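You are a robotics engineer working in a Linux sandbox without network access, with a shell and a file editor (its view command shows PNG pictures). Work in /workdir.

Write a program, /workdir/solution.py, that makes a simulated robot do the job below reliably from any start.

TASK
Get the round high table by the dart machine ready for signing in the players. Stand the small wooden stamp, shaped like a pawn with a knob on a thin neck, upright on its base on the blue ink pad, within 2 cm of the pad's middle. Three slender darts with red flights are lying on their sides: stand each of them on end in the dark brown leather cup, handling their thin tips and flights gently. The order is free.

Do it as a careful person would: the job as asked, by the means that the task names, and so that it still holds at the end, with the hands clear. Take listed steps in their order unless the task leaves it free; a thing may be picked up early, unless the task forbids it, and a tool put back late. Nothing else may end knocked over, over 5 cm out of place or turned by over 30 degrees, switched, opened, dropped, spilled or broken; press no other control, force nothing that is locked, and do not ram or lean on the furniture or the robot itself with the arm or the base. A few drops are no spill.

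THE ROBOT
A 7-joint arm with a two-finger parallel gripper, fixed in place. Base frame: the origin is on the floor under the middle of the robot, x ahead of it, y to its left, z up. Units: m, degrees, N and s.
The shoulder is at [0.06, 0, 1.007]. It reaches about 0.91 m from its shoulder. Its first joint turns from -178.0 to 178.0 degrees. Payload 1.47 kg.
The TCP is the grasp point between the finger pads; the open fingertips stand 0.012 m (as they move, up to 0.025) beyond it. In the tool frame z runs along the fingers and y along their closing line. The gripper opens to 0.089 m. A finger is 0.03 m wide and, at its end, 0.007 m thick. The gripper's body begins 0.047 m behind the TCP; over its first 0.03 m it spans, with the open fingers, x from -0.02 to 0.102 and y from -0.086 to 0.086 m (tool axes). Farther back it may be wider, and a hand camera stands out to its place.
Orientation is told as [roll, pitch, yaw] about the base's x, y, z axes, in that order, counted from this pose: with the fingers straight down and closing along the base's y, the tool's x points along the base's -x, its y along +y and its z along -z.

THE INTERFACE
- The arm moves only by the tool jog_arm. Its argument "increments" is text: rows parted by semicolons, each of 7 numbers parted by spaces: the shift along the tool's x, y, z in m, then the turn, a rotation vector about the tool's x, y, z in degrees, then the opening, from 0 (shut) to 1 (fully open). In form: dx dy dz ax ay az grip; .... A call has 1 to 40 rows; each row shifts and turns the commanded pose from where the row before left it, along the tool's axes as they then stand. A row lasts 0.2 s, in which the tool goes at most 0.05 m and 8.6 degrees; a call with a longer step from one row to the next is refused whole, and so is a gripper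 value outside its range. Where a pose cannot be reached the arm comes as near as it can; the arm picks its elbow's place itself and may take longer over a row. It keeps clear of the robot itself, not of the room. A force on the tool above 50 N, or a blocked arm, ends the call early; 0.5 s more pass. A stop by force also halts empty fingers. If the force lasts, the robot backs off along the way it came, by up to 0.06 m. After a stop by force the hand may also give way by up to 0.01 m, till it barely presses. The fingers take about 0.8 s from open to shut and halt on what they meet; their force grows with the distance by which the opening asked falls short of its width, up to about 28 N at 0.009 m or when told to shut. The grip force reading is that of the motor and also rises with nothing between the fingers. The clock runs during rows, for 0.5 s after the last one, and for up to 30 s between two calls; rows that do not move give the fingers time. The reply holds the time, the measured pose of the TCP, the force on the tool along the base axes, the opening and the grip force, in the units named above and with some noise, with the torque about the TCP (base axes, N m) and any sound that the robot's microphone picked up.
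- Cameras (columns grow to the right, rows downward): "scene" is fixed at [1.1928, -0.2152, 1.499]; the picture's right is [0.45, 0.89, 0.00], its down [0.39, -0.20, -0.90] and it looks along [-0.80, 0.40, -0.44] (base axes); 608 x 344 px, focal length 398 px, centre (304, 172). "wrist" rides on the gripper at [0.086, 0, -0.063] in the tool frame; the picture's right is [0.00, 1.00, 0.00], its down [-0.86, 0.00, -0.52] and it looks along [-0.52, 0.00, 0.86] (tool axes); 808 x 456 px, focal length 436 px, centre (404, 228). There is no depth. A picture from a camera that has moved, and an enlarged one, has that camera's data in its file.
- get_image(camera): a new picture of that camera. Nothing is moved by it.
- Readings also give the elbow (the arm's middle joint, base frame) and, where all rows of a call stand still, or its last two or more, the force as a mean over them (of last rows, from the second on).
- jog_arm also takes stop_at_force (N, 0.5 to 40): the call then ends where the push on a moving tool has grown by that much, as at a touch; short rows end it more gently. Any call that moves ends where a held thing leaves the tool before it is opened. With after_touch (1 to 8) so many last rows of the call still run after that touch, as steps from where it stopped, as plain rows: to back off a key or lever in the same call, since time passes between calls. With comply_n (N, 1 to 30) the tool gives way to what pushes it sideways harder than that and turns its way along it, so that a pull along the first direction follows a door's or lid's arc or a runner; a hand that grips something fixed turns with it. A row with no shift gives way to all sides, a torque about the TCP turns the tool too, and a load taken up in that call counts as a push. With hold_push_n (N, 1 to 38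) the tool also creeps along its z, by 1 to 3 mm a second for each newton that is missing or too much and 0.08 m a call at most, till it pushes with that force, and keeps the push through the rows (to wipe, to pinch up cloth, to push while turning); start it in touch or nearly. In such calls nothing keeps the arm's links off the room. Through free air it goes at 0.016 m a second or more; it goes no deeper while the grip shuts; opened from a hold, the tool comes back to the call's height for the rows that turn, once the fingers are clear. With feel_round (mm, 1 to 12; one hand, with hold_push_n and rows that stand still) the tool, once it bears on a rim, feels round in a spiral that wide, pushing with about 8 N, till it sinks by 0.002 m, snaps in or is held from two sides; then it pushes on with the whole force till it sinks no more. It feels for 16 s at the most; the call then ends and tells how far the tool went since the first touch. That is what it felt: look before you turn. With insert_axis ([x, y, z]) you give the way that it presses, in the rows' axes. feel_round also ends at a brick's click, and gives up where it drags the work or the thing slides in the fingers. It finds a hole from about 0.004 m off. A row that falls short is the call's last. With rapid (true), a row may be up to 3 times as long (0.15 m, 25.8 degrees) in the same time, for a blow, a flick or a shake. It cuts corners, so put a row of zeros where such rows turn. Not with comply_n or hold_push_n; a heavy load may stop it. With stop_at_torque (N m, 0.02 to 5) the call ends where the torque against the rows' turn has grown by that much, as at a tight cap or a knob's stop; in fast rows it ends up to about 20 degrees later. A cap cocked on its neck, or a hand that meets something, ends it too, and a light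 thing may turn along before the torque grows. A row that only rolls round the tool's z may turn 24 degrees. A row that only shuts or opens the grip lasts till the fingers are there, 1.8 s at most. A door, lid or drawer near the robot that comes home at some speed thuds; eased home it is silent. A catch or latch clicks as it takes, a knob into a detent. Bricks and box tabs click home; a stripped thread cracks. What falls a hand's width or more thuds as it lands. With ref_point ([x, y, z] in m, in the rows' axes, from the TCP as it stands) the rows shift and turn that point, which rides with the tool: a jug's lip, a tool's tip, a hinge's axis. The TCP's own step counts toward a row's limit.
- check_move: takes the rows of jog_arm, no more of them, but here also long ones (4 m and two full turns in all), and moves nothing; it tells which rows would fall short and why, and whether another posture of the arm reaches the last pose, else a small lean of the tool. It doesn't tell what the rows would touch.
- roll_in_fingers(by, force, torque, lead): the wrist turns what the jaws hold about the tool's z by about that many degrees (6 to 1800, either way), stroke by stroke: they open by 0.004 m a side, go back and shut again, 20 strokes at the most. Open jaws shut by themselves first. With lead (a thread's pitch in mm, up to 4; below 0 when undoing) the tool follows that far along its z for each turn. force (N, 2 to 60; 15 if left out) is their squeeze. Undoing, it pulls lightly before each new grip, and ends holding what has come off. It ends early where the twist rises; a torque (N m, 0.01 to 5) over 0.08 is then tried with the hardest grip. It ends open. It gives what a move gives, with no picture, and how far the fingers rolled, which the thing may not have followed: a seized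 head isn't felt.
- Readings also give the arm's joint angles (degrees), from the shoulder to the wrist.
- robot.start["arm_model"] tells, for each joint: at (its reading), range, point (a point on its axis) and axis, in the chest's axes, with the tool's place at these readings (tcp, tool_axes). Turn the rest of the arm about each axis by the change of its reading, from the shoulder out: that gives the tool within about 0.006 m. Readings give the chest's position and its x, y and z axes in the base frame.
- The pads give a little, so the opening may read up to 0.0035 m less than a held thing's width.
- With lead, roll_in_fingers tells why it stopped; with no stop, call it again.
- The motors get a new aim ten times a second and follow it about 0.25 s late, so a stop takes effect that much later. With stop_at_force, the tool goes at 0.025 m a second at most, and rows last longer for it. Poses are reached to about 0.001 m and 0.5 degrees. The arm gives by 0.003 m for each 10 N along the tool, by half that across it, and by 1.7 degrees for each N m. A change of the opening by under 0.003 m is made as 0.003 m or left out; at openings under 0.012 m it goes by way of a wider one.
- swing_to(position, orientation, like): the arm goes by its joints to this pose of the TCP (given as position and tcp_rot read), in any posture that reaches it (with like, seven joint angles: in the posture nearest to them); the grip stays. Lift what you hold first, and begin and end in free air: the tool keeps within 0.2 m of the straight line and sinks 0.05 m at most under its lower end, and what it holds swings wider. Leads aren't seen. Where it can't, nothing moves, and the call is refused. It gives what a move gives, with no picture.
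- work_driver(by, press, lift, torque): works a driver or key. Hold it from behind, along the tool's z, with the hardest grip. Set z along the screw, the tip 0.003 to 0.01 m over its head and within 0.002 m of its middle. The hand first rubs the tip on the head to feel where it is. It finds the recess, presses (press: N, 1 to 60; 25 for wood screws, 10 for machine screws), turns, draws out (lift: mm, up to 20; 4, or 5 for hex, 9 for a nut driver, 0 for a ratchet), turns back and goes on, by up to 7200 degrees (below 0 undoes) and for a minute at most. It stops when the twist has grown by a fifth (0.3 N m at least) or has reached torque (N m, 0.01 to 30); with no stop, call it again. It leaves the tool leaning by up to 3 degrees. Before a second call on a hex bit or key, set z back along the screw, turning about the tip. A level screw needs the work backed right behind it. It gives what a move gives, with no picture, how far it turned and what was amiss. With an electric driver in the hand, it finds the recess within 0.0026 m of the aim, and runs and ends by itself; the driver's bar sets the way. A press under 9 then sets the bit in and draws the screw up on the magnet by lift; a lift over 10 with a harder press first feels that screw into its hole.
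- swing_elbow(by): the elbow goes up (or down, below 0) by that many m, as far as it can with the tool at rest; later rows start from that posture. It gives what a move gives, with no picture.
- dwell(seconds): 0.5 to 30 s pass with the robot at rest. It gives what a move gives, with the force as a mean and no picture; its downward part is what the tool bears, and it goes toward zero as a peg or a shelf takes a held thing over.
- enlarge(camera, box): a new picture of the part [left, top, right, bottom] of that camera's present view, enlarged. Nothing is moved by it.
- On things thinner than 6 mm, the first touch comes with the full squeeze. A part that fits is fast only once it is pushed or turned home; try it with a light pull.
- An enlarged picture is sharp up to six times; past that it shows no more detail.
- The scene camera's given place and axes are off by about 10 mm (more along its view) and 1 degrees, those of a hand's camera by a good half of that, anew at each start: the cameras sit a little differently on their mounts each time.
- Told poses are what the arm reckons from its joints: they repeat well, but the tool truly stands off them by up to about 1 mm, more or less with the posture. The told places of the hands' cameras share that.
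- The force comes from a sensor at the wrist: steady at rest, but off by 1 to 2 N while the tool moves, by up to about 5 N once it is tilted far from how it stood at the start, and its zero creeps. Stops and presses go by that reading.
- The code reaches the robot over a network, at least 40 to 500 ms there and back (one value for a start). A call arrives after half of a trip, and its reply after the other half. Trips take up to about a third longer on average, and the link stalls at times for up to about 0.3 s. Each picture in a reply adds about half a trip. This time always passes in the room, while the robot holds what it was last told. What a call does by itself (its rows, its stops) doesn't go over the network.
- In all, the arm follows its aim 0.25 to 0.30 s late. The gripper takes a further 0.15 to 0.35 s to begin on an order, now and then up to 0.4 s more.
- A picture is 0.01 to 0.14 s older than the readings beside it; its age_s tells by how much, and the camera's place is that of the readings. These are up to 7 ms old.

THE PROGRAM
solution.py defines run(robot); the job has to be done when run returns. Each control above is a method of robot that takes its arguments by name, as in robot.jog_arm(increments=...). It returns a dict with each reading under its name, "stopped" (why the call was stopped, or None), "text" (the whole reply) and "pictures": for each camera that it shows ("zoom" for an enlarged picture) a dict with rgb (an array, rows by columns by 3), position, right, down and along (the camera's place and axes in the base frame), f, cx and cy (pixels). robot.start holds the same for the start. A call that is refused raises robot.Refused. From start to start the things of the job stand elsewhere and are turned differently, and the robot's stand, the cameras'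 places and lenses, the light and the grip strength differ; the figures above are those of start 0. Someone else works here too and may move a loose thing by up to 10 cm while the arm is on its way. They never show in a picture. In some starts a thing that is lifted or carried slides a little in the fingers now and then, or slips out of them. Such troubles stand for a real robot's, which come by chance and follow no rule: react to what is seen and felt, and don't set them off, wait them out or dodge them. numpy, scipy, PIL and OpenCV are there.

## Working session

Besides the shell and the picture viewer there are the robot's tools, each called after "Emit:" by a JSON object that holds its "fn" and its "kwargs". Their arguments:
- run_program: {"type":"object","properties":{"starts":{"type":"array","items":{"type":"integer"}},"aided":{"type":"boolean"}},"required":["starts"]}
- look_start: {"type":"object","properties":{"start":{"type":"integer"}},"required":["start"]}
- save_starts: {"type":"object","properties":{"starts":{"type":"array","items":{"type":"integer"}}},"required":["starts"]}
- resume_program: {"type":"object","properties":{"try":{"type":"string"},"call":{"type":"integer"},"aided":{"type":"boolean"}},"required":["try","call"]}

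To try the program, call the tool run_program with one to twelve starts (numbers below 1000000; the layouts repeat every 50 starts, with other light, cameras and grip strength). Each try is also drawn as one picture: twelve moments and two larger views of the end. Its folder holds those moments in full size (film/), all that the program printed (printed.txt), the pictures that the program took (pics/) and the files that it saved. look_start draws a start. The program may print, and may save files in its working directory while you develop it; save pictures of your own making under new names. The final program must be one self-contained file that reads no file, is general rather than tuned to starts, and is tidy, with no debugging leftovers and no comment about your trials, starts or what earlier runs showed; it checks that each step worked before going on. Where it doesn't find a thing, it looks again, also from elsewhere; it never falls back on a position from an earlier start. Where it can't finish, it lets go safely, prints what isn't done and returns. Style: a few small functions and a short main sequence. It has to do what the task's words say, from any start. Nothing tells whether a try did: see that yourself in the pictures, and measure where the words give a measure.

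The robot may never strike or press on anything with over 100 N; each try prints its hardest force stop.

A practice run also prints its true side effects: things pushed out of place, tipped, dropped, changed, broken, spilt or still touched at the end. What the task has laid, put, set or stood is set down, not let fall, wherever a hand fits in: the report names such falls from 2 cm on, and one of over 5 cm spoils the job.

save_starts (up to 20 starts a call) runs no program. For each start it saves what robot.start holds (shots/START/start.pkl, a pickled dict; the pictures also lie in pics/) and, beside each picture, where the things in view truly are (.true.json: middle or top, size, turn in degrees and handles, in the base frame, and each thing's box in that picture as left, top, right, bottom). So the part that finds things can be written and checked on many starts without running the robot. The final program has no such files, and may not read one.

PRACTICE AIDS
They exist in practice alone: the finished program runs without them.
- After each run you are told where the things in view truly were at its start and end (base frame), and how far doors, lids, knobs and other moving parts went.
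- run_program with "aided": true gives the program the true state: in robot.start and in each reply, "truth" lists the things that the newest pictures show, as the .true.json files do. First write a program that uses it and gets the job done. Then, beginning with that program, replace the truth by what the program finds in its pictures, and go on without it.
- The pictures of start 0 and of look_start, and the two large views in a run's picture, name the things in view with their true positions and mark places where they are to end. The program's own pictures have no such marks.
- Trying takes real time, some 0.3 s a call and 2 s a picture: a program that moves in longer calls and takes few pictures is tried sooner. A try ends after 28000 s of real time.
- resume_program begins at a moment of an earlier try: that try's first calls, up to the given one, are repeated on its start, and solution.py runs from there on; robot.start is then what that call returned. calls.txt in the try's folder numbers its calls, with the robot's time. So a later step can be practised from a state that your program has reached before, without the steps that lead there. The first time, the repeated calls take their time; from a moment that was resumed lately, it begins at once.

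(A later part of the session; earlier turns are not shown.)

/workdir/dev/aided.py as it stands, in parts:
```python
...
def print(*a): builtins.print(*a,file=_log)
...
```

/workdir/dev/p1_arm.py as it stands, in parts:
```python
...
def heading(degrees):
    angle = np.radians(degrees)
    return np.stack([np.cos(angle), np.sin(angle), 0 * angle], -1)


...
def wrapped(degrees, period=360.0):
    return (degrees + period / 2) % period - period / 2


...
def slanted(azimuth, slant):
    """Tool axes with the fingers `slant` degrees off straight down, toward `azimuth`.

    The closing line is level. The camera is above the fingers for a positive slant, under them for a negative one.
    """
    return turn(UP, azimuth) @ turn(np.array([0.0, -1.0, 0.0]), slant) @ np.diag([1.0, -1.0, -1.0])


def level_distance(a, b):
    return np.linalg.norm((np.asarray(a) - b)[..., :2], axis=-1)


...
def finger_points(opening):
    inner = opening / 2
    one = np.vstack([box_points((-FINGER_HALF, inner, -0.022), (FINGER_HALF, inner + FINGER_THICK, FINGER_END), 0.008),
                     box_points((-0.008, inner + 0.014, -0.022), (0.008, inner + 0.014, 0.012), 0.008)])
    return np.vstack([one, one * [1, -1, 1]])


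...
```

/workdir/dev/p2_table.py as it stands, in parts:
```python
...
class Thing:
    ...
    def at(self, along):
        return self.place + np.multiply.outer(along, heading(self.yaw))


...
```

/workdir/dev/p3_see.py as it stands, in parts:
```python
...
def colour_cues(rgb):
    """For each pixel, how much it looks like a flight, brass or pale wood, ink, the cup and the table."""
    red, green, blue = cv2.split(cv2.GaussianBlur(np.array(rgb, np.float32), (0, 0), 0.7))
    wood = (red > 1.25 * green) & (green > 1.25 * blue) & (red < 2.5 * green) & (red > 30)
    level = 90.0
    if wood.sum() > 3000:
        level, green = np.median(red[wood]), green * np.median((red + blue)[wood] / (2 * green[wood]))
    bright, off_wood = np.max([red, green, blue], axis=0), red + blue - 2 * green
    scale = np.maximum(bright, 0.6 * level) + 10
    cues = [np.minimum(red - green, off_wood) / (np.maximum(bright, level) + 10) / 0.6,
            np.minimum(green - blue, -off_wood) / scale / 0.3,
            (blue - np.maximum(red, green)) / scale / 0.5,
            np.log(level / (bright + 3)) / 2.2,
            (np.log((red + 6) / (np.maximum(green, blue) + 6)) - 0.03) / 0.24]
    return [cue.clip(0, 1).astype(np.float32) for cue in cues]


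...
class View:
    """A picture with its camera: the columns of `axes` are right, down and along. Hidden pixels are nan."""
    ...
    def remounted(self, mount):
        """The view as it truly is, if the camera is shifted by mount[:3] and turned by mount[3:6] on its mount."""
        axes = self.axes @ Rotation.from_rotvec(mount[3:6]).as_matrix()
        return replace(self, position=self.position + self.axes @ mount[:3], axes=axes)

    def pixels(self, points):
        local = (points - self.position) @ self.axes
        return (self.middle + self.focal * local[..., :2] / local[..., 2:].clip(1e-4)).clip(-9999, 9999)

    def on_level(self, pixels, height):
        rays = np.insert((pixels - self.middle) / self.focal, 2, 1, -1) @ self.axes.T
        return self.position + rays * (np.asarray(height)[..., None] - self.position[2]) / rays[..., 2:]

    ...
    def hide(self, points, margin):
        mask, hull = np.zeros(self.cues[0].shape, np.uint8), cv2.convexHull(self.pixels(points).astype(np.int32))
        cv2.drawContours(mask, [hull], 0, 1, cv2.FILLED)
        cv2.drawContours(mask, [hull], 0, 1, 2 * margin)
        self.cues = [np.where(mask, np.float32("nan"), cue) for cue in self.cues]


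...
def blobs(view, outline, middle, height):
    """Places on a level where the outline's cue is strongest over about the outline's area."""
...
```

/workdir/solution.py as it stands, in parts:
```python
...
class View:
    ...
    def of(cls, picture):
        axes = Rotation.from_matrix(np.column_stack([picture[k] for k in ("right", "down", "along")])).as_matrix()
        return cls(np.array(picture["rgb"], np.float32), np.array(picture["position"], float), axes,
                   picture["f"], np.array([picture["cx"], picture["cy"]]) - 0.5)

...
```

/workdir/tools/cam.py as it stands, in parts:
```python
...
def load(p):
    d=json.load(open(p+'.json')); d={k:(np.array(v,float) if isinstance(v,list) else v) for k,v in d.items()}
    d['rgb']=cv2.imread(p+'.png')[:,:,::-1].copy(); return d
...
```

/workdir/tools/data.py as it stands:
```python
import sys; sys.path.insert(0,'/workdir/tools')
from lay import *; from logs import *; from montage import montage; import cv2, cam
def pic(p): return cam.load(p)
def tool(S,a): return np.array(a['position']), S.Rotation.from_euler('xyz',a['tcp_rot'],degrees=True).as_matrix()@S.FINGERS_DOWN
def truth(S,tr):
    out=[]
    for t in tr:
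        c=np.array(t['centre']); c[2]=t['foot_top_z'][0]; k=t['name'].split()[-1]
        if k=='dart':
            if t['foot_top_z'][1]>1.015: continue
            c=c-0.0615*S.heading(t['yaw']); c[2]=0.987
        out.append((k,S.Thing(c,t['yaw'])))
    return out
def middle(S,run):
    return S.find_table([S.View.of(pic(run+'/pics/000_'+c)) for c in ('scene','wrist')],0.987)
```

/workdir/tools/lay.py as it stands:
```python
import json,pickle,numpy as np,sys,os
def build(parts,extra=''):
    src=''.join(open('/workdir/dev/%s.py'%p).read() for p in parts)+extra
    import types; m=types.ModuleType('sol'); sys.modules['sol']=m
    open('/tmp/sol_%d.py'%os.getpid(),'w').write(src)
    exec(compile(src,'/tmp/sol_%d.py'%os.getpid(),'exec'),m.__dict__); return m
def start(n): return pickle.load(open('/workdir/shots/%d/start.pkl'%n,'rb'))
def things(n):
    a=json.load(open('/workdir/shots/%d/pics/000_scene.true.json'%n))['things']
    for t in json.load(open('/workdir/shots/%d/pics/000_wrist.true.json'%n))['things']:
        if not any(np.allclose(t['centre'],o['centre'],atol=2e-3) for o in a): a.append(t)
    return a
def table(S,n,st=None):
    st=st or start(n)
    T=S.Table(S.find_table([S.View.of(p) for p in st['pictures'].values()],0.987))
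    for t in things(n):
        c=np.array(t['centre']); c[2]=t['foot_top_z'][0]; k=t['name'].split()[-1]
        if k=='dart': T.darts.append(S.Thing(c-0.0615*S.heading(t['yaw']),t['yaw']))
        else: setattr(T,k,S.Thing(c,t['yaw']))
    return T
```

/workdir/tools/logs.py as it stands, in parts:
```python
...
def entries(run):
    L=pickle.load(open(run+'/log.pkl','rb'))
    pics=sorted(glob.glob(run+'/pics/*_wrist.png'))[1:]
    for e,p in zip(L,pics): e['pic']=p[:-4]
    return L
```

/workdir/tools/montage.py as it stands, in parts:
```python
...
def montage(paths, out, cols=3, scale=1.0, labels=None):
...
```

View /tmp/m.png

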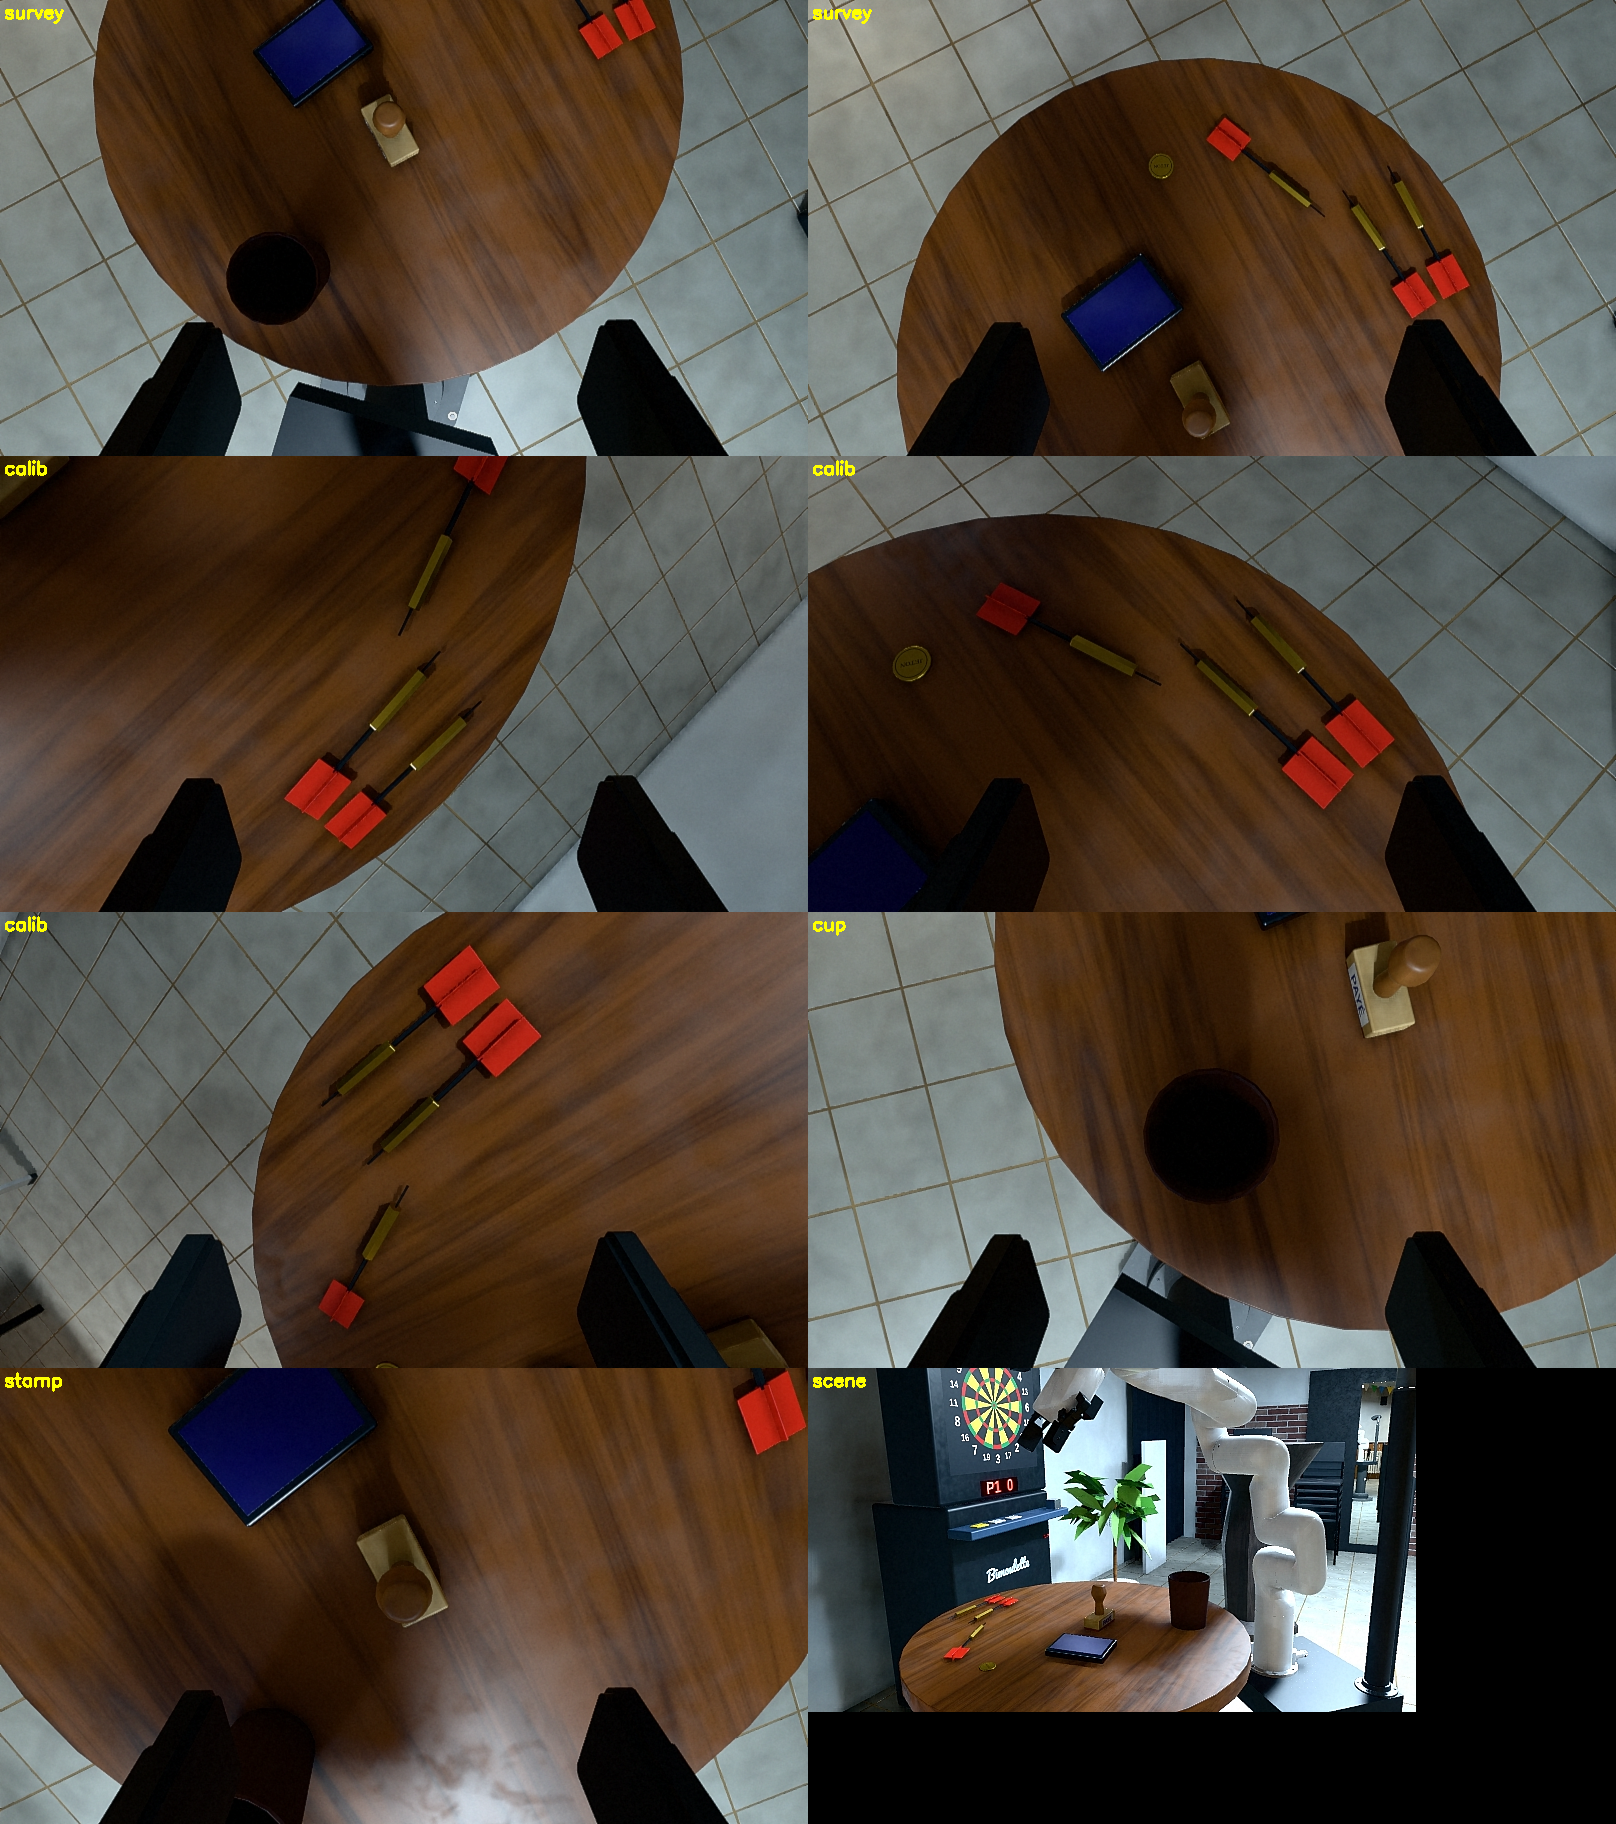

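```bash
cd /workdir && cat > tools/t_fit.py <<'E'
import sys,time; sys.path.insert(0,'/workdir/tools')
from data import *
import glob
S=build(['p1_arm','p2_table','p3_see'])
runs=sys.argv[1:] or sorted(glob.glob('runs/008_*'))
rows=[]
for run in runs:
    L=entries(run); mid=middle(S,run)
    allt=[]
    for e in L:
        for k,t in truth(S,e['reading']['truth']):
            if not any(k==k2 and S.level_distance(t.place,t2.place)<0.002 for k2,t2 in allt): allt.append((k,t))
    for e in L:
        t0=time.process_time()
        v=S.View.of(pic(e['pic'])); p,r=tool(S,e['arm'])
        f=S.finger_points(e['arm']['opening']); 
        for half in np.split(f,2): v.hide(p+np.vstack([half,half-[0,0,0.02]])@r.T,12)
        for name,pat in S.PATTERNS.items():
            for b in S.blobs(v,pat.outlines[0],mid,0.987):
                th,c,sh=S.fit(v,pat,b)
                ds=[(S.level_distance(th.place,t.place),abs(S.wrapped(th.yaw-t.yaw,360 if k=='dart' else 180))) for k,t in allt if k==name]
                d,a=min(ds) if ds else (9,0)
                rows.append((name,run[-7:],e['tag'],d,a,c,sh))
        #print(time.process_time()-t0)
import pickle; pickle.dump(rows,open('/tmp/rows.pkl','wb'))
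for name in S.PATTERNS:
    R=[r for r in rows if r[0]==name]
    good=[r for r in R if r[3]<0.016]; bad=[r for r in R if r[3]>=0.016]
    print(name,len(good),len(bad))
    for lab,G in (('good',good),('bad',bad)):
        G=[r for r in G if r[6].min()>0.6]
        G.sort(key=lambda r:r[5].min()*(1 if lab=='good' else -1))
        for r in G[:7]: print('  ',lab,r[1],r[2],'d%.0f a%.0f'%(1000*r[3],r[4]),r[5].round(2),r[6].round(2))
        if G: print('   median',np.median([r[5] for r in G],0).round(2),len(G))
E
time python3 tools/t_fit.py
```

```text
dart 169 155
   good start26 calib d8 a168 [0.01 0.2 ] [1. 1.]
   good _start8 calib d11 a84 [0.04 0.12] [0.83 1.  ]
   good _start8 calib d6 a1 [0.56 0.25] [1. 1.]
   good start11 calib d8 a3 [0.7  0.27] [1. 1.]
   good start17 calib d1 a5 [0.48 0.28] [1. 1.]
   good start31 calib d11 a2 [0.57 0.3 ] [1. 1.]
   good start31 survey d9 a2 [0.54 0.34] [1. 1.]
   median [0.59 0.71] 144
   bad _start8 stamp d16 a1 [0.65 0.66] [0.67 1.  ]
   bad start21 calib d18 a0 [0.54 0.72] [1. 1.]
   bad start13 survey d18 a2 [0.44 0.52] [1. 1.]
   bad start31 cup d48 a81 [0.41 0.16] [1. 1.]
   bad start26 stamp d203 a180 [0.61 0.11] [1. 1.]
   bad start11 survey d21 a128 [0.53 0.11] [1. 1.]
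   bad start21 survey d38 a138 [0.42 0.1 ] [1. 1.]
   median [0.03 0.06] 130
pad 49 18
   good start17 survey d7 a0 [0.37] [1.]
   good start17 stamp d6 a0 [0.45] [1.]
   good _start8 survey d10 a0 [0.46] [1.]
   good _start8 survey d5 a2 [0.47] [0.61]
   good start11 stamp d5 a1 [0.49] [0.73]
   good start26 survey d11 a0 [0.49] [0.97]
   good start26 calib d4 a0 [0.51] [0.61]
   median [0.61] 37
   bad start37 survey d21 a90 [0.25] [0.64]
   bad start31 calib d394 a44 [0.07] [1.]
   bad start26 survey d401 a18 [0.06] [0.77]
   median [0.07] 3
stamp 55 436
   good start14 stamp d10 a7 [0.13] [1.]
   good start14 calib d16 a87 [0.14] [1.]
   good start14 survey d14 a1 [0.21] [1.]
   good start13 stamp d12 a2 [0.23] [1.]
   good start17 calib d8 a1 [0.23] [1.]
   good start17 survey d14 a1 [0.25] [1.]
   good start17 stamp d12 a2 [0.26] [1.]
   median [0.37] 40
   bad start21 calib d176 a20 [0.49] [0.68]
   bad start17 calib d172 a68 [0.37] [0.88]
   bad _start6 calib d277 a3 [0.36] [1.]
   bad start28 stamp d17 a1 [0.36] [1.]
   bad start37 stamp d24 a1 [0.36] [1.]
   bad start11 survey d200 a73 [0.35] [1.]
   bad start21 calib d174 a21 [0.35] [1.]
   median [0.11] 401
cup 24 119
   good start14 survey d2 a54 [0.15 0.66] [1. 1.]
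   good start21 survey d10 a48 [0.19 0.44] [1. 1.]
   good start37 cup d5 a41 [0.19 0.45] [1. 1.]
   good _start6 cup d7 a17 [0.19 0.47] [1. 1.]
   good start37 survey d3 a41 [0.2  0.49] [1. 1.]
   good start31 cup d8 a66 [0.21 0.52] [1. 1.]
   good start28 cup d10 a69 [0.4  0.23] [1. 1.]
   median [0.31 0.44] 23
   bad _start8 survey d172 a6 [0.21 0.22] [0.61 0.61]
   bad start14 survey d250 a55 [0.19 0.23] [0.64 0.64]
   bad _start2 survey d154 a8 [0.18 0.26] [0.69 0.72]
   bad start26 survey d99 a36 [0.14 0.18] [0.81 0.83]
   bad start31 survey d294 a66 [0.17 0.14] [0.69 0.69]
   bad start26 cup d97 a33 [0.13 0.16] [0.78 0.83]
   bad start31 calib d277 a65 [0.13 0.13] [0.89 1.  ]
   median [0.07 0.08] 81
token 35 469
   good start26 survey d11 a67 [0.45] [1.]
   good start11 survey d8 a63 [0.47] [1.]
   good start26 calib d9 a73 [0.47] [1.]
   good start26 calib d15 a68 [0.51] [1.]
   good start13 survey d9 a29 [0.53] [1.]
   good start17 survey d2 a67 [0.53] [1.]
   good start11 calib d6 a66 [0.54] [1.]
   median [0.69] 33
   bad start28 cup d164 a72 [0.57] [0.67]
   bad start11 calib d96 a62 [0.57] [1.]
   bad _start8 cup d186 a64 [0.55] [1.]
   bad start11 cup d138 a62 [0.47] [0.72]
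   bad start11 survey d102 a62 [0.46] [1.]
   bad _start6 survey d304 a69 [0.45] [1.]
   bad start37 calib d245 a68 [0.45] [0.64]
   median [0.18] 458
real	0m30.771s
user	0m30.233s
sys	0m1.168s
```

```bash
cd /workdir && cat > tools/t_cal.py <<'E'
import sys,time; sys.path.insert(0,'/workdir/tools')
from data import *
import glob,pickle
S=build(['p1_arm','p2_table','p3_see'])
from scipy.optimize import least_squares
REF={'dart':(0.0615,0.005),'pad':(0,0.013),'token':(0,0.002),'cup':(0,0.09),'stamp':(0,0.022)}
def view(e,mount,margin):
    v=S.View.of(pic(e['pic'])).remounted(mount); p,r=tool(S,e['arm'])
    for half in np.split(S.finger_points(e['arm']['opening']),2): v.hide(p+np.vstack([half,half-[0,0,0.02]])@r.T,margin)
    return v
def calibrate(L,mid,kinds):
    mount=np.zeros(6); h=1.0
    raw=[S.View.of(pic(e['pic'])) for e in L]
    for it in range(3):
        obs=[]; marks=[]
        for i,e in enumerate(L):
            v=view(e,mount,14)
            for k in kinds:
                pat=S.PATTERNS[k]; seen=[]
                for b in S.blobs(v,pat.outlines[0],mid,h):
                    th,c,sh=S.fit(v,pat,b)
                    if sh.min()>0.9 and (c>np.array(pat.least)).all():
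                        P=th.at(REF[k][0])+REF[k][1]*S.UP
                        if any(np.linalg.norm(P-o)<0.01 for o in seen): continue
                        seen.append(P)
                        near=[(np.linalg.norm(P-m[1]),j) for j,m in enumerate(marks) if m[0]==k]
                        d,j=min(near,default=(9,0))
                        if d>0.025: j=len(marks); marks.append((k,P))
                        obs.append((i,j,v.pixels(P),REF[k][1]))
        def res(x):
            vs=[v.remounted(x[:6]) for v in raw]; xy=x[7:].reshape(-1,2)
            return np.concatenate([vs[i].pixels(np.append(xy[j],x[6]+z))-px for i,j,px,z in obs]+[x[:6]/np.repeat([0.006,0.012],3)*0.5])
        r=least_squares(res,np.r_[mount,h,np.ravel([m[1][:2] for m in marks])],loss='cauchy',f_scale=1.0,x_scale=0.001)
        mount,h=r.x[:6],r.x[6]
    return mount,h,r.fun[:-6],len(obs),len(marks)
out={}
for run in sys.argv[1:] or sorted(glob.glob('runs/00[78]_*')):
    L=entries(run); mid=middle(S,run)
    n=sum(e['tag'] in('survey','calib') for e in L[:5])
    mount,h,f,no,nm=calibrate(L[:n],mid,['dart','pad'])
    errs=[]
    for e in L:
        v=view(e,mount,14); T=truth(S,e['reading']['truth'])
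        for k in ('dart','pad'):
            pat=S.PATTERNS[k]
            for b in S.blobs(v,pat.outlines[0],mid,h):
                th,c,sh=S.fit(v,pat,b)
                if sh.min()>0.9 and (c>np.array(pat.least)).all():
                    errs.append(min([S.level_distance(th.at(REF[k][0]),t.at(REF[k][0])) for kk,t in T if kk==k],default=9))
    errs=np.array(errs)*1000
    out[run]=(mount,h)
    print(run[5:],n,no,nm,(mount[:3]*1000).round(1),np.degrees(mount[3:]).round(2),'h %.4f'%h,'rms %.2f max %.1f'%(np.sqrt((f**2).mean()),np.abs(f).max()),'err med %.1f 90%% %.1f max %.1f'%(np.median(errs),np.percentile(errs,90),errs.max()),len(errs))
pickle.dump(out,open('/tmp/mounts.pkl','wb'))
E
time python3 tools/t_cal.py
```

```text
007_start0 5 11 4 [ 4.9 -1.3  4.3] [-0.34  0.02  0.42] h 0.9861 rms 0.93 max 4.1 err med 2.3 90% 27.5 max 9000.0 34
007_start1 5 11 4 [ 2.2 -1.5  4.8] [-0.43  0.33 -0.67] h 0.9861 rms 0.21 max 0.7 err med 1.5 90% 9.8 max 9000.0 44
007_start10 5 10 3 [ -5.6   2.3 -11.8] [0.32 0.36 0.14] h 0.9871 rms 0.23 max 0.6 err med 2.0 90% 19.9 max 20.8 41
007_start32 5 12 4 [-4.3  0.  -3. ] [0.11 0.15 0.02] h 0.9879 rms 0.26 max 0.6 err med 1.2 90% 10.6 max 9000.0 27
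008_start11 5 12 4 [-3.3 -2.6 -1.3] [ 0.47  0.33 -0.25] h 0.9861 rms 1.26 max 6.1 err med 0.9 90% 1.8 max 2.6 14
008_start13 5 12 4 [4.3 3.1 6.8] [-0.2  -1.33 -0.33] h 0.9862 rms 0.45 max 1.4 err med 1.5 90% 2.3 max 2.4 12
008_start14 5 12 4 [-0.4 -3.8 -8.9] [-0.58  0.02  0.28] h 0.9886 rms 0.20 max 0.4 err med 0.9 90% 1.0 max 1.1 13
008_start17 5 14 4 [ 3.2 -1.4 12.2] [-0.63 -0.14  0.32] h 0.9883 rms 0.74 max 3.3 err med 1.8 90% 2.2 max 4.0 15
008_start2 5 10 4 [-2.4  2.6 -4.2] [0.17 0.48 0.38] h 0.9882 rms 0.18 max 0.4 err med 0.9 90% 1.4 max 2.0 9
008_start21 5 10 4 [-1.6 -4.5 -2.3] [ 1.02  0.29 -0.12] h 0.9900 rms 0.47 max 1.1 err med 2.8 90% 3.5 max 3.6 11
008_start26 5 12 4 [ 1.4  1.7 13.9] [-0.22  0.06 -0.15] h 0.9866 rms 0.30 max 0.9 err med 0.7 90% 1.8 max 2.0 12
008_start28 5 9 4 [-4.1  4.8  4.2] [-0.7  -0.07  0.08] h 0.9861 rms 0.09 max 0.2 err med 0.7 90% 1.1 max 1.3 11
008_start31 5 12 4 [-1.5  6.2 12.7] [ 0.45 -0.35 -0.17] h 0.9872 rms 0.53 max 2.0 err med 1.2 90% 2.6 max 3.1 12
008_start37 5 11 4 [5.8 1.1 5.4] [ 0.07 -0.28  0.16] h 0.9880 rms 0.15 max 0.3 err med 0.7 90% 1.5 max 2.1 14
008_start6 5 14 4 [ 1.1 -1.1  2.6] [0.79 0.42 0.07] h 0.9863 rms 0.41 max 1.3 err med 1.1 90% 1.7 max 1.9 14
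008_start8 5 13 4 [-1.1 -1.4 10.6] [-0.67 -0.52 -0.24] h 0.9896 rms 0.53 max 2.5 err med 2.0 90% 2.4 max 3.4 13
real	1m38.349s
user	1m36.664s
sys	0m4.135s
```

```bash
cd /workdir && cat > tools/t_draw.py <<'E'
import sys,time; sys.path.insert(0,'/workdir/tools')
from data import *
import glob,pickle
S=build(['p1_arm','p2_table','p3_see'])
M=pickle.load(open('/tmp/mounts.pkl','rb'))
def view(e,mount,margin):
    v=S.View.of(pic(e['pic'])).remounted(mount); p,r=tool(S,e['arm'])
    for half in np.split(S.finger_points(e['arm']['opening']),2): v.hide(p+np.vstack([half,half-[0,0,0.02]])@r.T,margin)
    return v
crops=[];labs=[]
for run in sys.argv[1:]:
    L=entries(run); mid=middle(S,run); mount,h=M[run]
    for e in L[:5]:
        v=view(e,mount,14); T=truth(S,e['reading']['truth']); pat=S.PATTERNS['dart']; im=cv2.imread(e['pic']+'.png')
        for b in S.blobs(v,pat.outlines[0],mid,h):
            th,c,sh=S.fit(v,pat,b)
            if sh.min()>0.9 and (c>np.array(pat.least)).all():
                t=min([t for k,t in T if k=='dart'],key=lambda t:S.level_distance(t.at(.06),th.at(.06)))
                d=(th.at(.0615)-t.at(.0615))@t.axes*1000
                # rectified crop
                s,w=np.meshgrid(np.arange(-0.03,0.14,0.00045),np.arange(-0.025,0.025,0.00045))
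                P=th.place+s[...,None]*S.heading(th.yaw)+w[...,None]*S.heading(th.yaw+90)+0.005*S.UP
                cr=cv2.remap(im,v.pixels(P).astype(np.float32),None,cv2.INTER_CUBIC); cr=np.clip(cr*1.5,0,255).astype(np.uint8)
                for o in pat.outlines:
                    for p in o.points: cv2.circle(cr,(int((p[0]+.03)/.00045),int((p[1]+.025)/.00045)),1,(255,255,0),-1)
                crops.append(cr); labs.append('%s %.1f %.1f %.0f'%(run[-2:],d[0],d[1],S.wrapped(th.yaw-t.yaw)))
montage(crops,'/tmp/m.png',4,1.0,labs)
E
python3 tools/t_draw.py runs/008_start11 runs/008_start17 runs/008_start21 runs/008_start8
```

```text
(no output)
```

View /tmp/m.png

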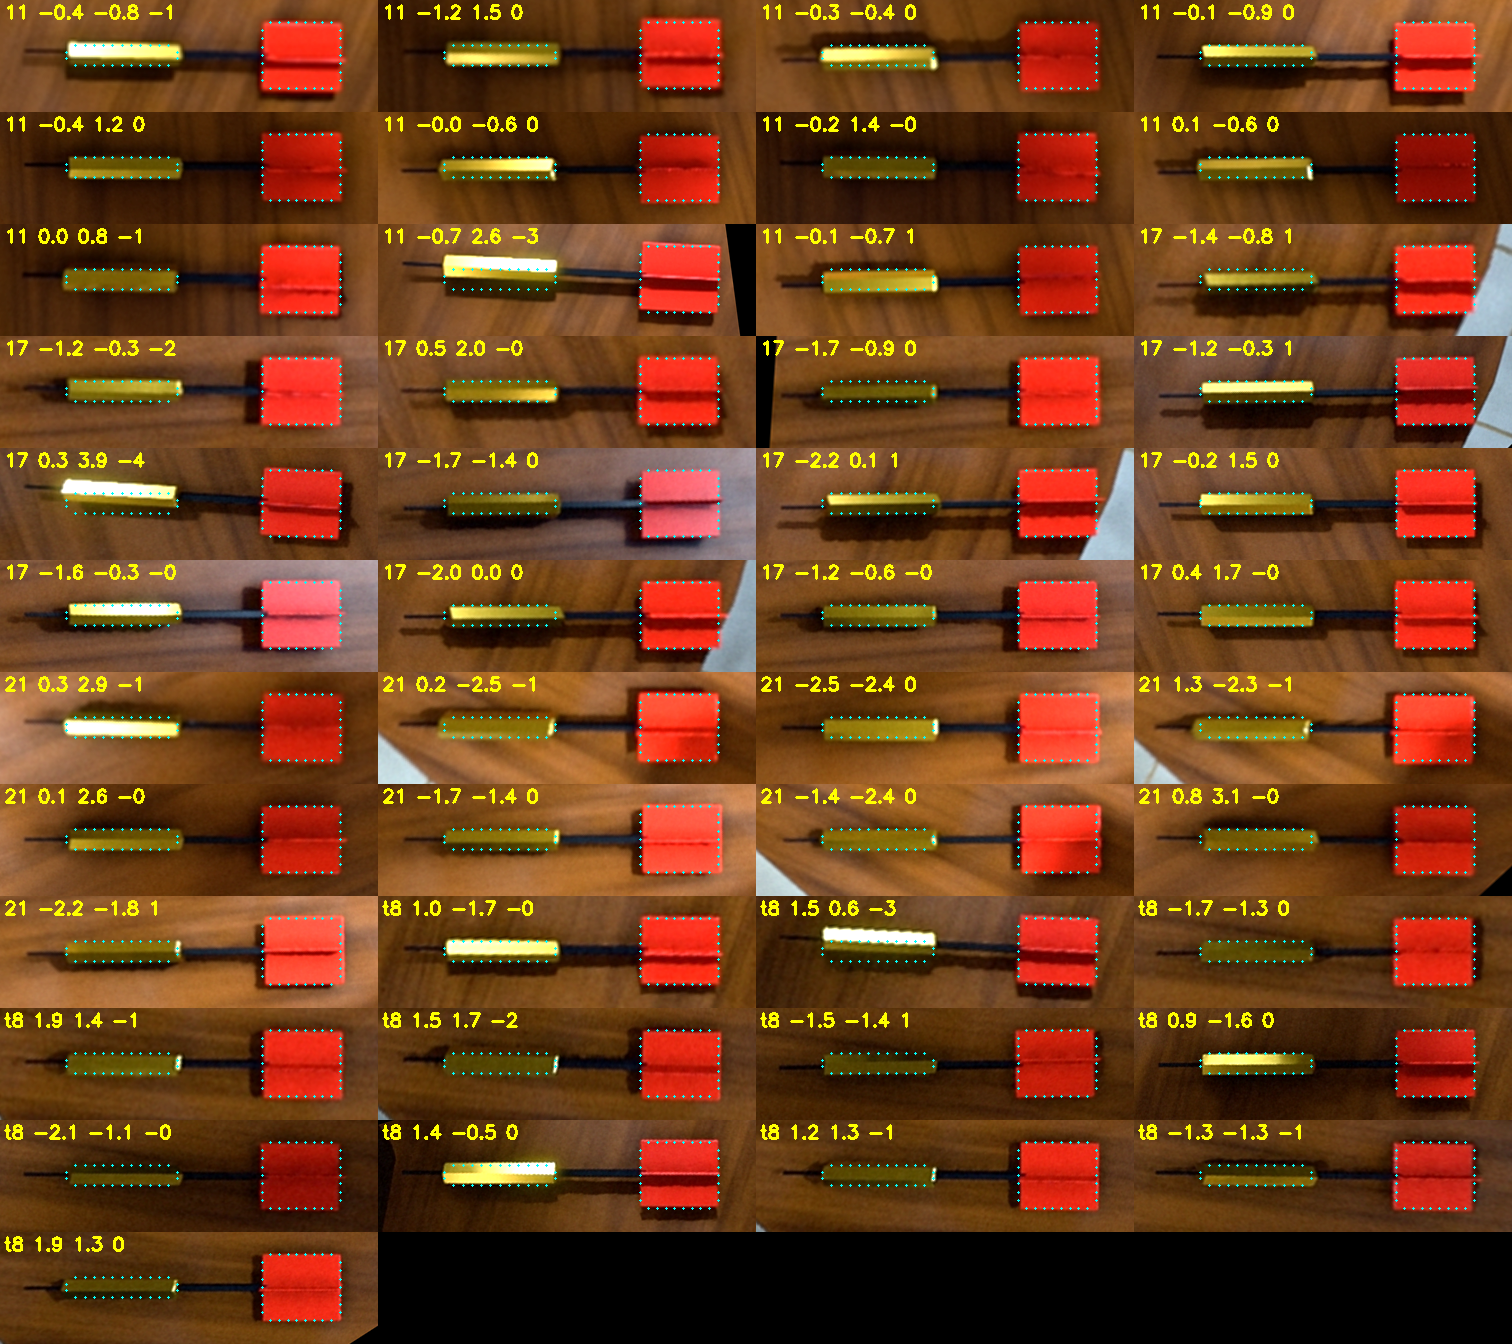

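```bash
cd /workdir && python3 - <<'E'
s=open('dev/p3_see.py').read()
s=s.replace("""    wood = (red > 1.25 * green)""","""    shine = (np.minimum(red, green) - 215) / 35
    wood = (red > 1.25 * green)""")
s=s.replace("np.minimum(green - blue, -off_wood) / scale / 0.3,","np.maximum(np.minimum(green - blue, -off_wood) / scale / 0.3, shine),")
open('dev/p3_see.py','w').write(s)
E
sed -i "s/REF={'dart':(0.0615,0.005)/REF={'dart':(0.1055,0.005)/" tools/t_cal.py; time python3 tools/t_cal.py runs/008_*
```

```text
008_start11 5 12 4 [-2.9 -3.3 -4.8] [ 0.29  0.22 -0.21] h 0.9874 rms 0.40 max 0.8 err med 0.9 90% 2.2 max 2.4 13
008_start13 5 12 4 [ 2.3  4.9 11.4] [ 0.21 -0.9  -0.26] h 0.9842 rms 0.35 max 0.9 err med 1.3 90% 2.6 max 2.8 12
008_start14 5 12 4 [-0.5 -4.  -8.1] [-0.59  0.01  0.23] h 0.9879 rms 0.25 max 0.6 err med 0.6 90% 1.3 max 1.4 13
008_start17 5 13 4 [ 2.6 -0.6 11.9] [-0.46 -0.03  0.22] h 0.9880 rms 0.34 max 0.6 err med 1.5 90% 1.8 max 2.0 14
008_start2 5 10 4 [-1.5  1.5 -2.6] [-0.12  0.37  0.32] h 0.9882 rms 0.29 max 0.7 err med 0.7 90% 1.3 max 1.5 10
008_start21 5 10 4 [ 1.6 -3.1 -1.1] [ 1.33 -0.36 -0.09] h 0.9865 rms 0.72 max 2.8 err med 3.0 90% 5.0 max 7.1 11
008_start26 5 12 4 [ 1.2  2.4 15.9] [-0.09  0.11 -0.24] h 0.9849 rms 0.27 max 0.7 err med 1.5 90% 2.1 max 2.5 12
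008_start28 5 9 4 [-4.4  5.8  5.4] [-0.59  0.03  0.06] h 0.9859 rms 0.20 max 0.4 err med 1.1 90% 1.3 max 1.4 11
008_start31 5 12 4 [0.8 7.5 1.4] [ 0.55 -0.86 -0.21] h 0.9864 rms 0.51 max 1.4 err med 1.9 90% 2.7 max 2.7 12
008_start37 5 11 4 [5.3 1.4 5.6] [ 0.16 -0.18  0.13] h 0.9869 rms 0.25 max 0.4 err med 0.6 90% 1.1 max 1.3 14
008_start6 5 15 4 [-0.1 -0.7  3.5] [ 0.84  0.63 -0.06] h 0.9855 rms 0.44 max 1.4 err med 1.1 90% 1.6 max 1.9 15
008_start8 5 13 4 [-0.1 -0.6 10.4] [-0.57 -0.68 -0.16] h 0.9894 rms 0.31 max 0.8 err med 1.9 90% 2.5 max 2.8 13
real	1m0.215s
user	0m58.983s
sys	0m2.699s
```

```bash
cd /workdir && cat runs/008_start21/pics/005_wrist.json; echo; cat > tools/t_cal2.py <<'E'
import sys,time; sys.path.insert(0,'/workdir/tools')
from data import *
import glob,pickle
S=build(['p1_arm','p2_table','p3_see'])
from scipy.optimize import least_squares
M=pickle.load(open('/tmp/mounts.pkl','rb'))
REF={'dart':(0.1055,0.005),'pad':(0,0.013),'token':(0,0.002),'cup':(0,0.09),'stamp':(0,0.022)}
def view(e,mount,margin):
    v=S.View.of(pic(e['pic'])).remounted(mount); p,r=tool(S,e['arm'])
    for half in np.split(S.finger_points(e['arm']['opening']),2): v.hide(p+np.vstack([half,half-[0,0,0.02]])@r.T,margin)
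    return v
OUT={}
for run in sorted(M):
    L=entries(run); mid=middle(S,run); mount,h=M[run]; obs=[]
    raw=[S.View.of(pic(e['pic'])) for e in L]
    for i,e in enumerate(L):
        v=view(e,mount,14); T=truth(S,e['reading']['truth'])
        for k,pat in S.PATTERNS.items():
            for b in S.blobs(v,pat.outlines[0],mid,0.987):
                th,c,sh=S.fit(v,pat,b)
                if sh.min()>0.9 and (c>np.array(pat.least)).all():
                    P=th.at(REF[k][0])+REF[k][1]*S.UP
                    for kk,t in T:
                        Q=t.at(REF[k][0])+REF[k][1]*S.UP
                        if kk==k and np.linalg.norm(P-Q)<0.009 and not any(o[0]==i and np.allclose(o[3],Q) for o in obs): obs.append((i,k,v.pixels(P),Q))
    for v in raw: v.cues=None
    OUT[run]=([dict(position=v.position,axes=v.axes,focal=v.focal,middle=v.middle) for v in raw],obs)
pickle.dump(OUT,open('/tmp/obs.pkl','wb'))
E
python3 tools/t_cal2.py; cat > tools/t_cal3.py <<'E'
import sys,time; sys.path.insert(0,'/workdir/tools')
from data import *
import glob,pickle
S=build(['p1_arm','p2_table','p3_see'])
from scipy.optimize import least_squares
OUT=pickle.load(open('/tmp/obs.pkl','rb'))
for run,(cams,obs) in OUT.items():
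    raw=[S.View(None,**c) for c in cams]
    keys=sorted({tuple(o[3].round(5)) for o in obs}); idx=[keys.index(tuple(o[3].round(5))) for o in obs]
    def res(x,mode):
        vs=[v.remounted(x[:6]) for v in raw]; d=x[8:].reshape(-1,2); out=[]
        for (i,k,px,Q),j in zip(obs,idx):
            p=vs[i].pixels(Q+np.append(d[j],0))-vs[i].middle
            if mode>0: p=p*(1+x[6])
            if mode>1: p=p*(1+x[7]*(p@p)/436**2)
            out.append(p+vs[i].middle-px)
        return np.concatenate(out+[d.ravel()/0.0005*0.4])
    line=run[9:]+' %d'%len(obs)
    for mode in (0,1,2):
        r=least_squares(res,np.zeros(8+2*len(keys)),args=(mode,),loss='cauchy',x_scale=0.001)
        f=r.fun[:2*len(obs)]
        if mode==0: line+=' %s %s'%((r.x[:3]*1000).round(1),np.degrees(r.x[3:6]).round(2)); f0=f
        line+=' | %.2f %s'%(np.median(np.abs(f)),r.x[6:6+mode].round(4))
    print(line)
    print('      ',' '.join('%s:%.1f'%(k,np.sqrt(np.mean([(e**2).sum() for e,o in zip(f0.reshape(-1,2),obs) if o[1]==k] or [0]))) for k in ('dart','pad','token','cup','stamp')))
E
python3 tools/t_cal3.py
```

```text
{"position": [0.4942, 0.1494, 1.4269], "right": [0.3245, -0.9459, -0.0035], "down": [-0.9459, -0.3245, 0.0043], "along": [-0.0053, 0.0019, -1.0], "f": 435.6, "cx": 404.0, "cy": 228.0, "age_s": 0.041}
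start11 19 [-3.7 -2.2 -2.9] [ 0.51  0.32 -0.25] | 0.40 [] | 0.40 [0.0022] | 0.28 [-0.0176  0.0089]
       dart:0.7 pad:0.7 token:1.1 cup:2.5 stamp:11.6
start13 19 [ 1.9  6.  10.3] [ 0.31 -0.84 -0.16] | 0.27 [] | 0.27 [-0.0164] | 0.28 [-0.0198  0.0043]
       dart:0.6 pad:0.5 token:1.0 cup:0.2 stamp:9.2
start14 19 [-1.4 -5.4 -7.5] [-0.84  0.19  0.16] | 0.18 [] | 0.16 [0.0032] | 0.12 [ 0.0047 -0.0063]
       dart:0.5 pad:0.2 token:0.3 cup:0.2 stamp:0.0
start17 18 [ 1.8  0.3 12.5] [-0.26  0.07  0.15] | 0.32 [] | 0.30 [0.0144] | 0.30 [ 0.0189 -0.0067]
       dart:0.9 pad:0.9 token:0.5 cup:0.2 stamp:6.6
start2 17 [-2.5  1.7 -1.3] [-0.01  0.57  0.17] | 0.21 [] | 0.22 [0.0019] | 0.21 [0.0044 0.0062]
       dart:0.6 pad:0.2 token:0.2 cup:0.1 stamp:8.7
start21 17 [-2.7 -3.9  0.5] [1.17 0.51 0.1 ] | 0.27 [] | 0.21 [0.0405] | 0.17 [0.0379 0.0107]
       dart:0.8 pad:0.7 token:2.2 cup:2.7 stamp:0.4
start26 20 [ 1.2  3.6 14.7] [ 0.05  0.1  -0.39] | 0.39 [] | 0.30 [-0.0134] | 0.26 [-0.0135  0.0147]
       dart:0.7 pad:0.3 token:0.8 cup:0.7 stamp:7.2
start28 16 [-4.2  5.7  3.9] [-0.61  0.03  0.2 ] | 0.15 [] | 0.17 [0.0058] | 0.17 [ 0.0053 -0.0048]
       dart:0.4 pad:0.4 token:0.3 cup:0.2 stamp:0.4
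start31 19 [-1.4  8.9  7.3] [ 0.81 -0.46  0.04] | 0.26 [] | 0.28 [-0.0034] | 0.27 [-0.0003  0.0211]
       dart:1.0 pad:0.4 token:1.5 cup:0.1 stamp:4.7
start37 19 [6.1 2.  4.9] [ 0.22 -0.31  0.2 ] | 0.18 [] | 0.17 [0.001] | 0.20 [-0.0018 -0.0042]
       dart:0.5 pad:0.3 token:0.6 cup:0.3 stamp:0.4
start6 20 [ 0.2 -0.7  3.3] [0.84 0.59 0.12] | 0.23 [] | 0.23 [-0.0002] | 0.21 [-0.0035 -0.0085]
       dart:0.6 pad:0.3 token:1.0 cup:0.2 stamp:0.8
start8 18 [-0.2 -0.7 11.6] [-0.41 -0.68 -0.45] | 0.36 [] | 0.31 [-0.0251] | 0.38 [-0.0115  0.0257]
       dart:1.0 pad:0.4 token:0.9 cup:0.2 stamp:3.0
```

```bash
cd /workdir && cat > tools/t_cal4.py <<'E'
import sys,time; sys.path.insert(0,'/workdir/tools')
from data import *
import glob,pickle
S=build(['p1_arm','p2_table','p3_see'])
from scipy.optimize import least_squares
OUT=pickle.load(open('/tmp/obs.pkl','rb'))
def fitm(raw,obs,true,noise=0.5,hprior=None):
    keys=sorted({tuple(o[3].round(5)) for o in obs}); idx=[keys.index(tuple(o[3].round(5))) for o in obs]
    def res(x):
        vs=[v.remounted(x[:6]) for v in raw]; d=x[7:].reshape(-1,2)
        out=[(vs[i].pixels(Q+np.append(d[j],x[6]))-px)/noise for (i,k,px,Q),j in zip(obs,idx)]
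        out.append(x[:6]/[0.004,0.004,0.008,0.009,0.009,0.009])
        if true: out+= [d.ravel()/0.0005,[x[6]/0.0003]]
        if hprior: out+=[[x[6]/hprior]]
        return np.concatenate(out)
    return least_squares(res,np.zeros(7+2*len(keys)),loss='soft_l1',f_scale=2,x_scale=0.001).x[:7]
def err(m,t):
    out=[]
    # near look at the dart's shaft, cup look
    sl=np.radians(31.1); C=np.array([[0,1,0],[-np.cos(sl),0,-np.sin(sl)],[-np.sin(sl),0,np.cos(sl)]]).T
    for slant,tcp,P in ((50,np.array([-0.08*np.sin(np.radians(50)),0,0.04+0.026]),np.array([0,0,0.005])),(31.1,np.array([-0.041,0,0.23]),np.array([0,0,0.09]))):
        R=S.slanted(0,slant); v=S.View(None,tcp+R@S.CAMERA_AT,R@C,436,np.zeros(2))
        out.append((v.remounted(m[:6]).on_level(v.remounted(t[:6]).pixels(P),P[2]+m[6])-P)[:2]*1000)
    return np.ravel(out)
for name,kinds,n,hp in (('dp',('dart','pad'),5,None),('dptc',('dart','pad','token','cup'),5,None),('dptc6',('dart','pad','token','cup'),6,None),('dptc7',('dart','pad','token','cup'),7,None),('dptc6h',('dart','pad','token','cup'),6,0.0005)):
    E=[]
    for run,(cams,obs) in OUT.items():
        raw=[S.View(None,**c) for c in cams]; obs=[o for o in obs if o[1]!='stamp']
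        t=fitm(raw,obs,True); m=fitm(raw,[o for o in obs if o[0]<n and o[1] in kinds],False,hprior=hp)
        E.append(np.r_[err(m,t),m[6]*1000])
    E=np.array(E); print(name,'rms',np.sqrt((E**2).mean(0)).round(1),'max',np.abs(E).max(0).round(1))
E
python3 tools/t_cal4.py
```

```text
dp rms [1.  0.5 0.4 0.2 1.8] max [2.3 1.2 0.9 0.6 3.8]
dptc rms [0.9 0.3 0.3 0.2 1.7] max [1.6 0.5 0.6 0.3 3.2]
dptc6 rms [0.9 0.2 0.3 0.1 1.7] max [1.6 0.5 0.6 0.3 3.2]
dptc7 rms [0.8 0.2 0.3 0.1 1.6] max [1.6 0.5 0.6 0.2 3.2]
dptc6h rms [0.3 0.2 0.1 0.1 0.5] max [0.5 0.4 0.2 0.3 0.9]
```

```bash
cd /workdir && cat >> tools/t_cal4.py <<'E'
M={}
for run,(cams,obs) in OUT.items():
    raw=[S.View(None,**c) for c in cams]; M[run]=(fitm(raw,[o for o in obs if o[1]!='stamp'],True)[:6],0.987)
pickle.dump(M,open('/tmp/truemounts.pkl','wb'))
E
python3 tools/t_cal4.py >/dev/null; cat > tools/t_draw2.py <<'E'
import sys,time; sys.path.insert(0,'/workdir/tools')
from data import *
import glob,pickle
S=build(['p1_arm','p2_table','p3_see'])
M=pickle.load(open('/tmp/truemounts.pkl','rb'))
crops=[];labs=[]
for run in sorted(M):
    L=entries(run); mount,h=M[run]
    for e in L:
        v=S.View.of(pic(e['pic'])).remounted(mount); im=cv2.imread(e['pic']+'.png')
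        for k,t in truth(S,e['reading']['truth']):
            if k!='stamp': continue
            px=v.pixels(t.place+0.02*S.UP)
            if not(50<px[0]<760 and 40<px[1]<420): continue
            s,w=np.meshgrid(np.arange(-0.06,0.06,0.0007),np.arange(-0.05,0.05,0.0007))
            P=t.place+s[...,None]*S.heading(t.yaw)+w[...,None]*S.heading(t.yaw+90)+0.022*S.UP
            m=v.pixels(P).astype(np.float32)
            cr=np.clip(cv2.remap(im,m,None,cv2.INTER_CUBIC)*1.4,0,255).astype(np.uint8)
            y=cv2.cvtColor((cv2.remap(v.cues[S.YELLOW],m,None,cv2.INTER_LINEAR)*255).astype(np.uint8),cv2.COLOR_GRAY2BGR)
            for p in S.PATTERNS['stamp'].outlines[0].points: cv2.circle(cr,(int((p[0]+.06)/.0007),int((p[1]+.05)/.0007)),1,(255,255,0),-1)
            crops.append(np.hstack([cr,y])); labs.append(run[-2:]+e['tag'][:3])
montage(crops[:45],'/tmp/m.png',5,1.0,labs)
E
python3 tools/t_draw2.py
```

```text
(no output)
```

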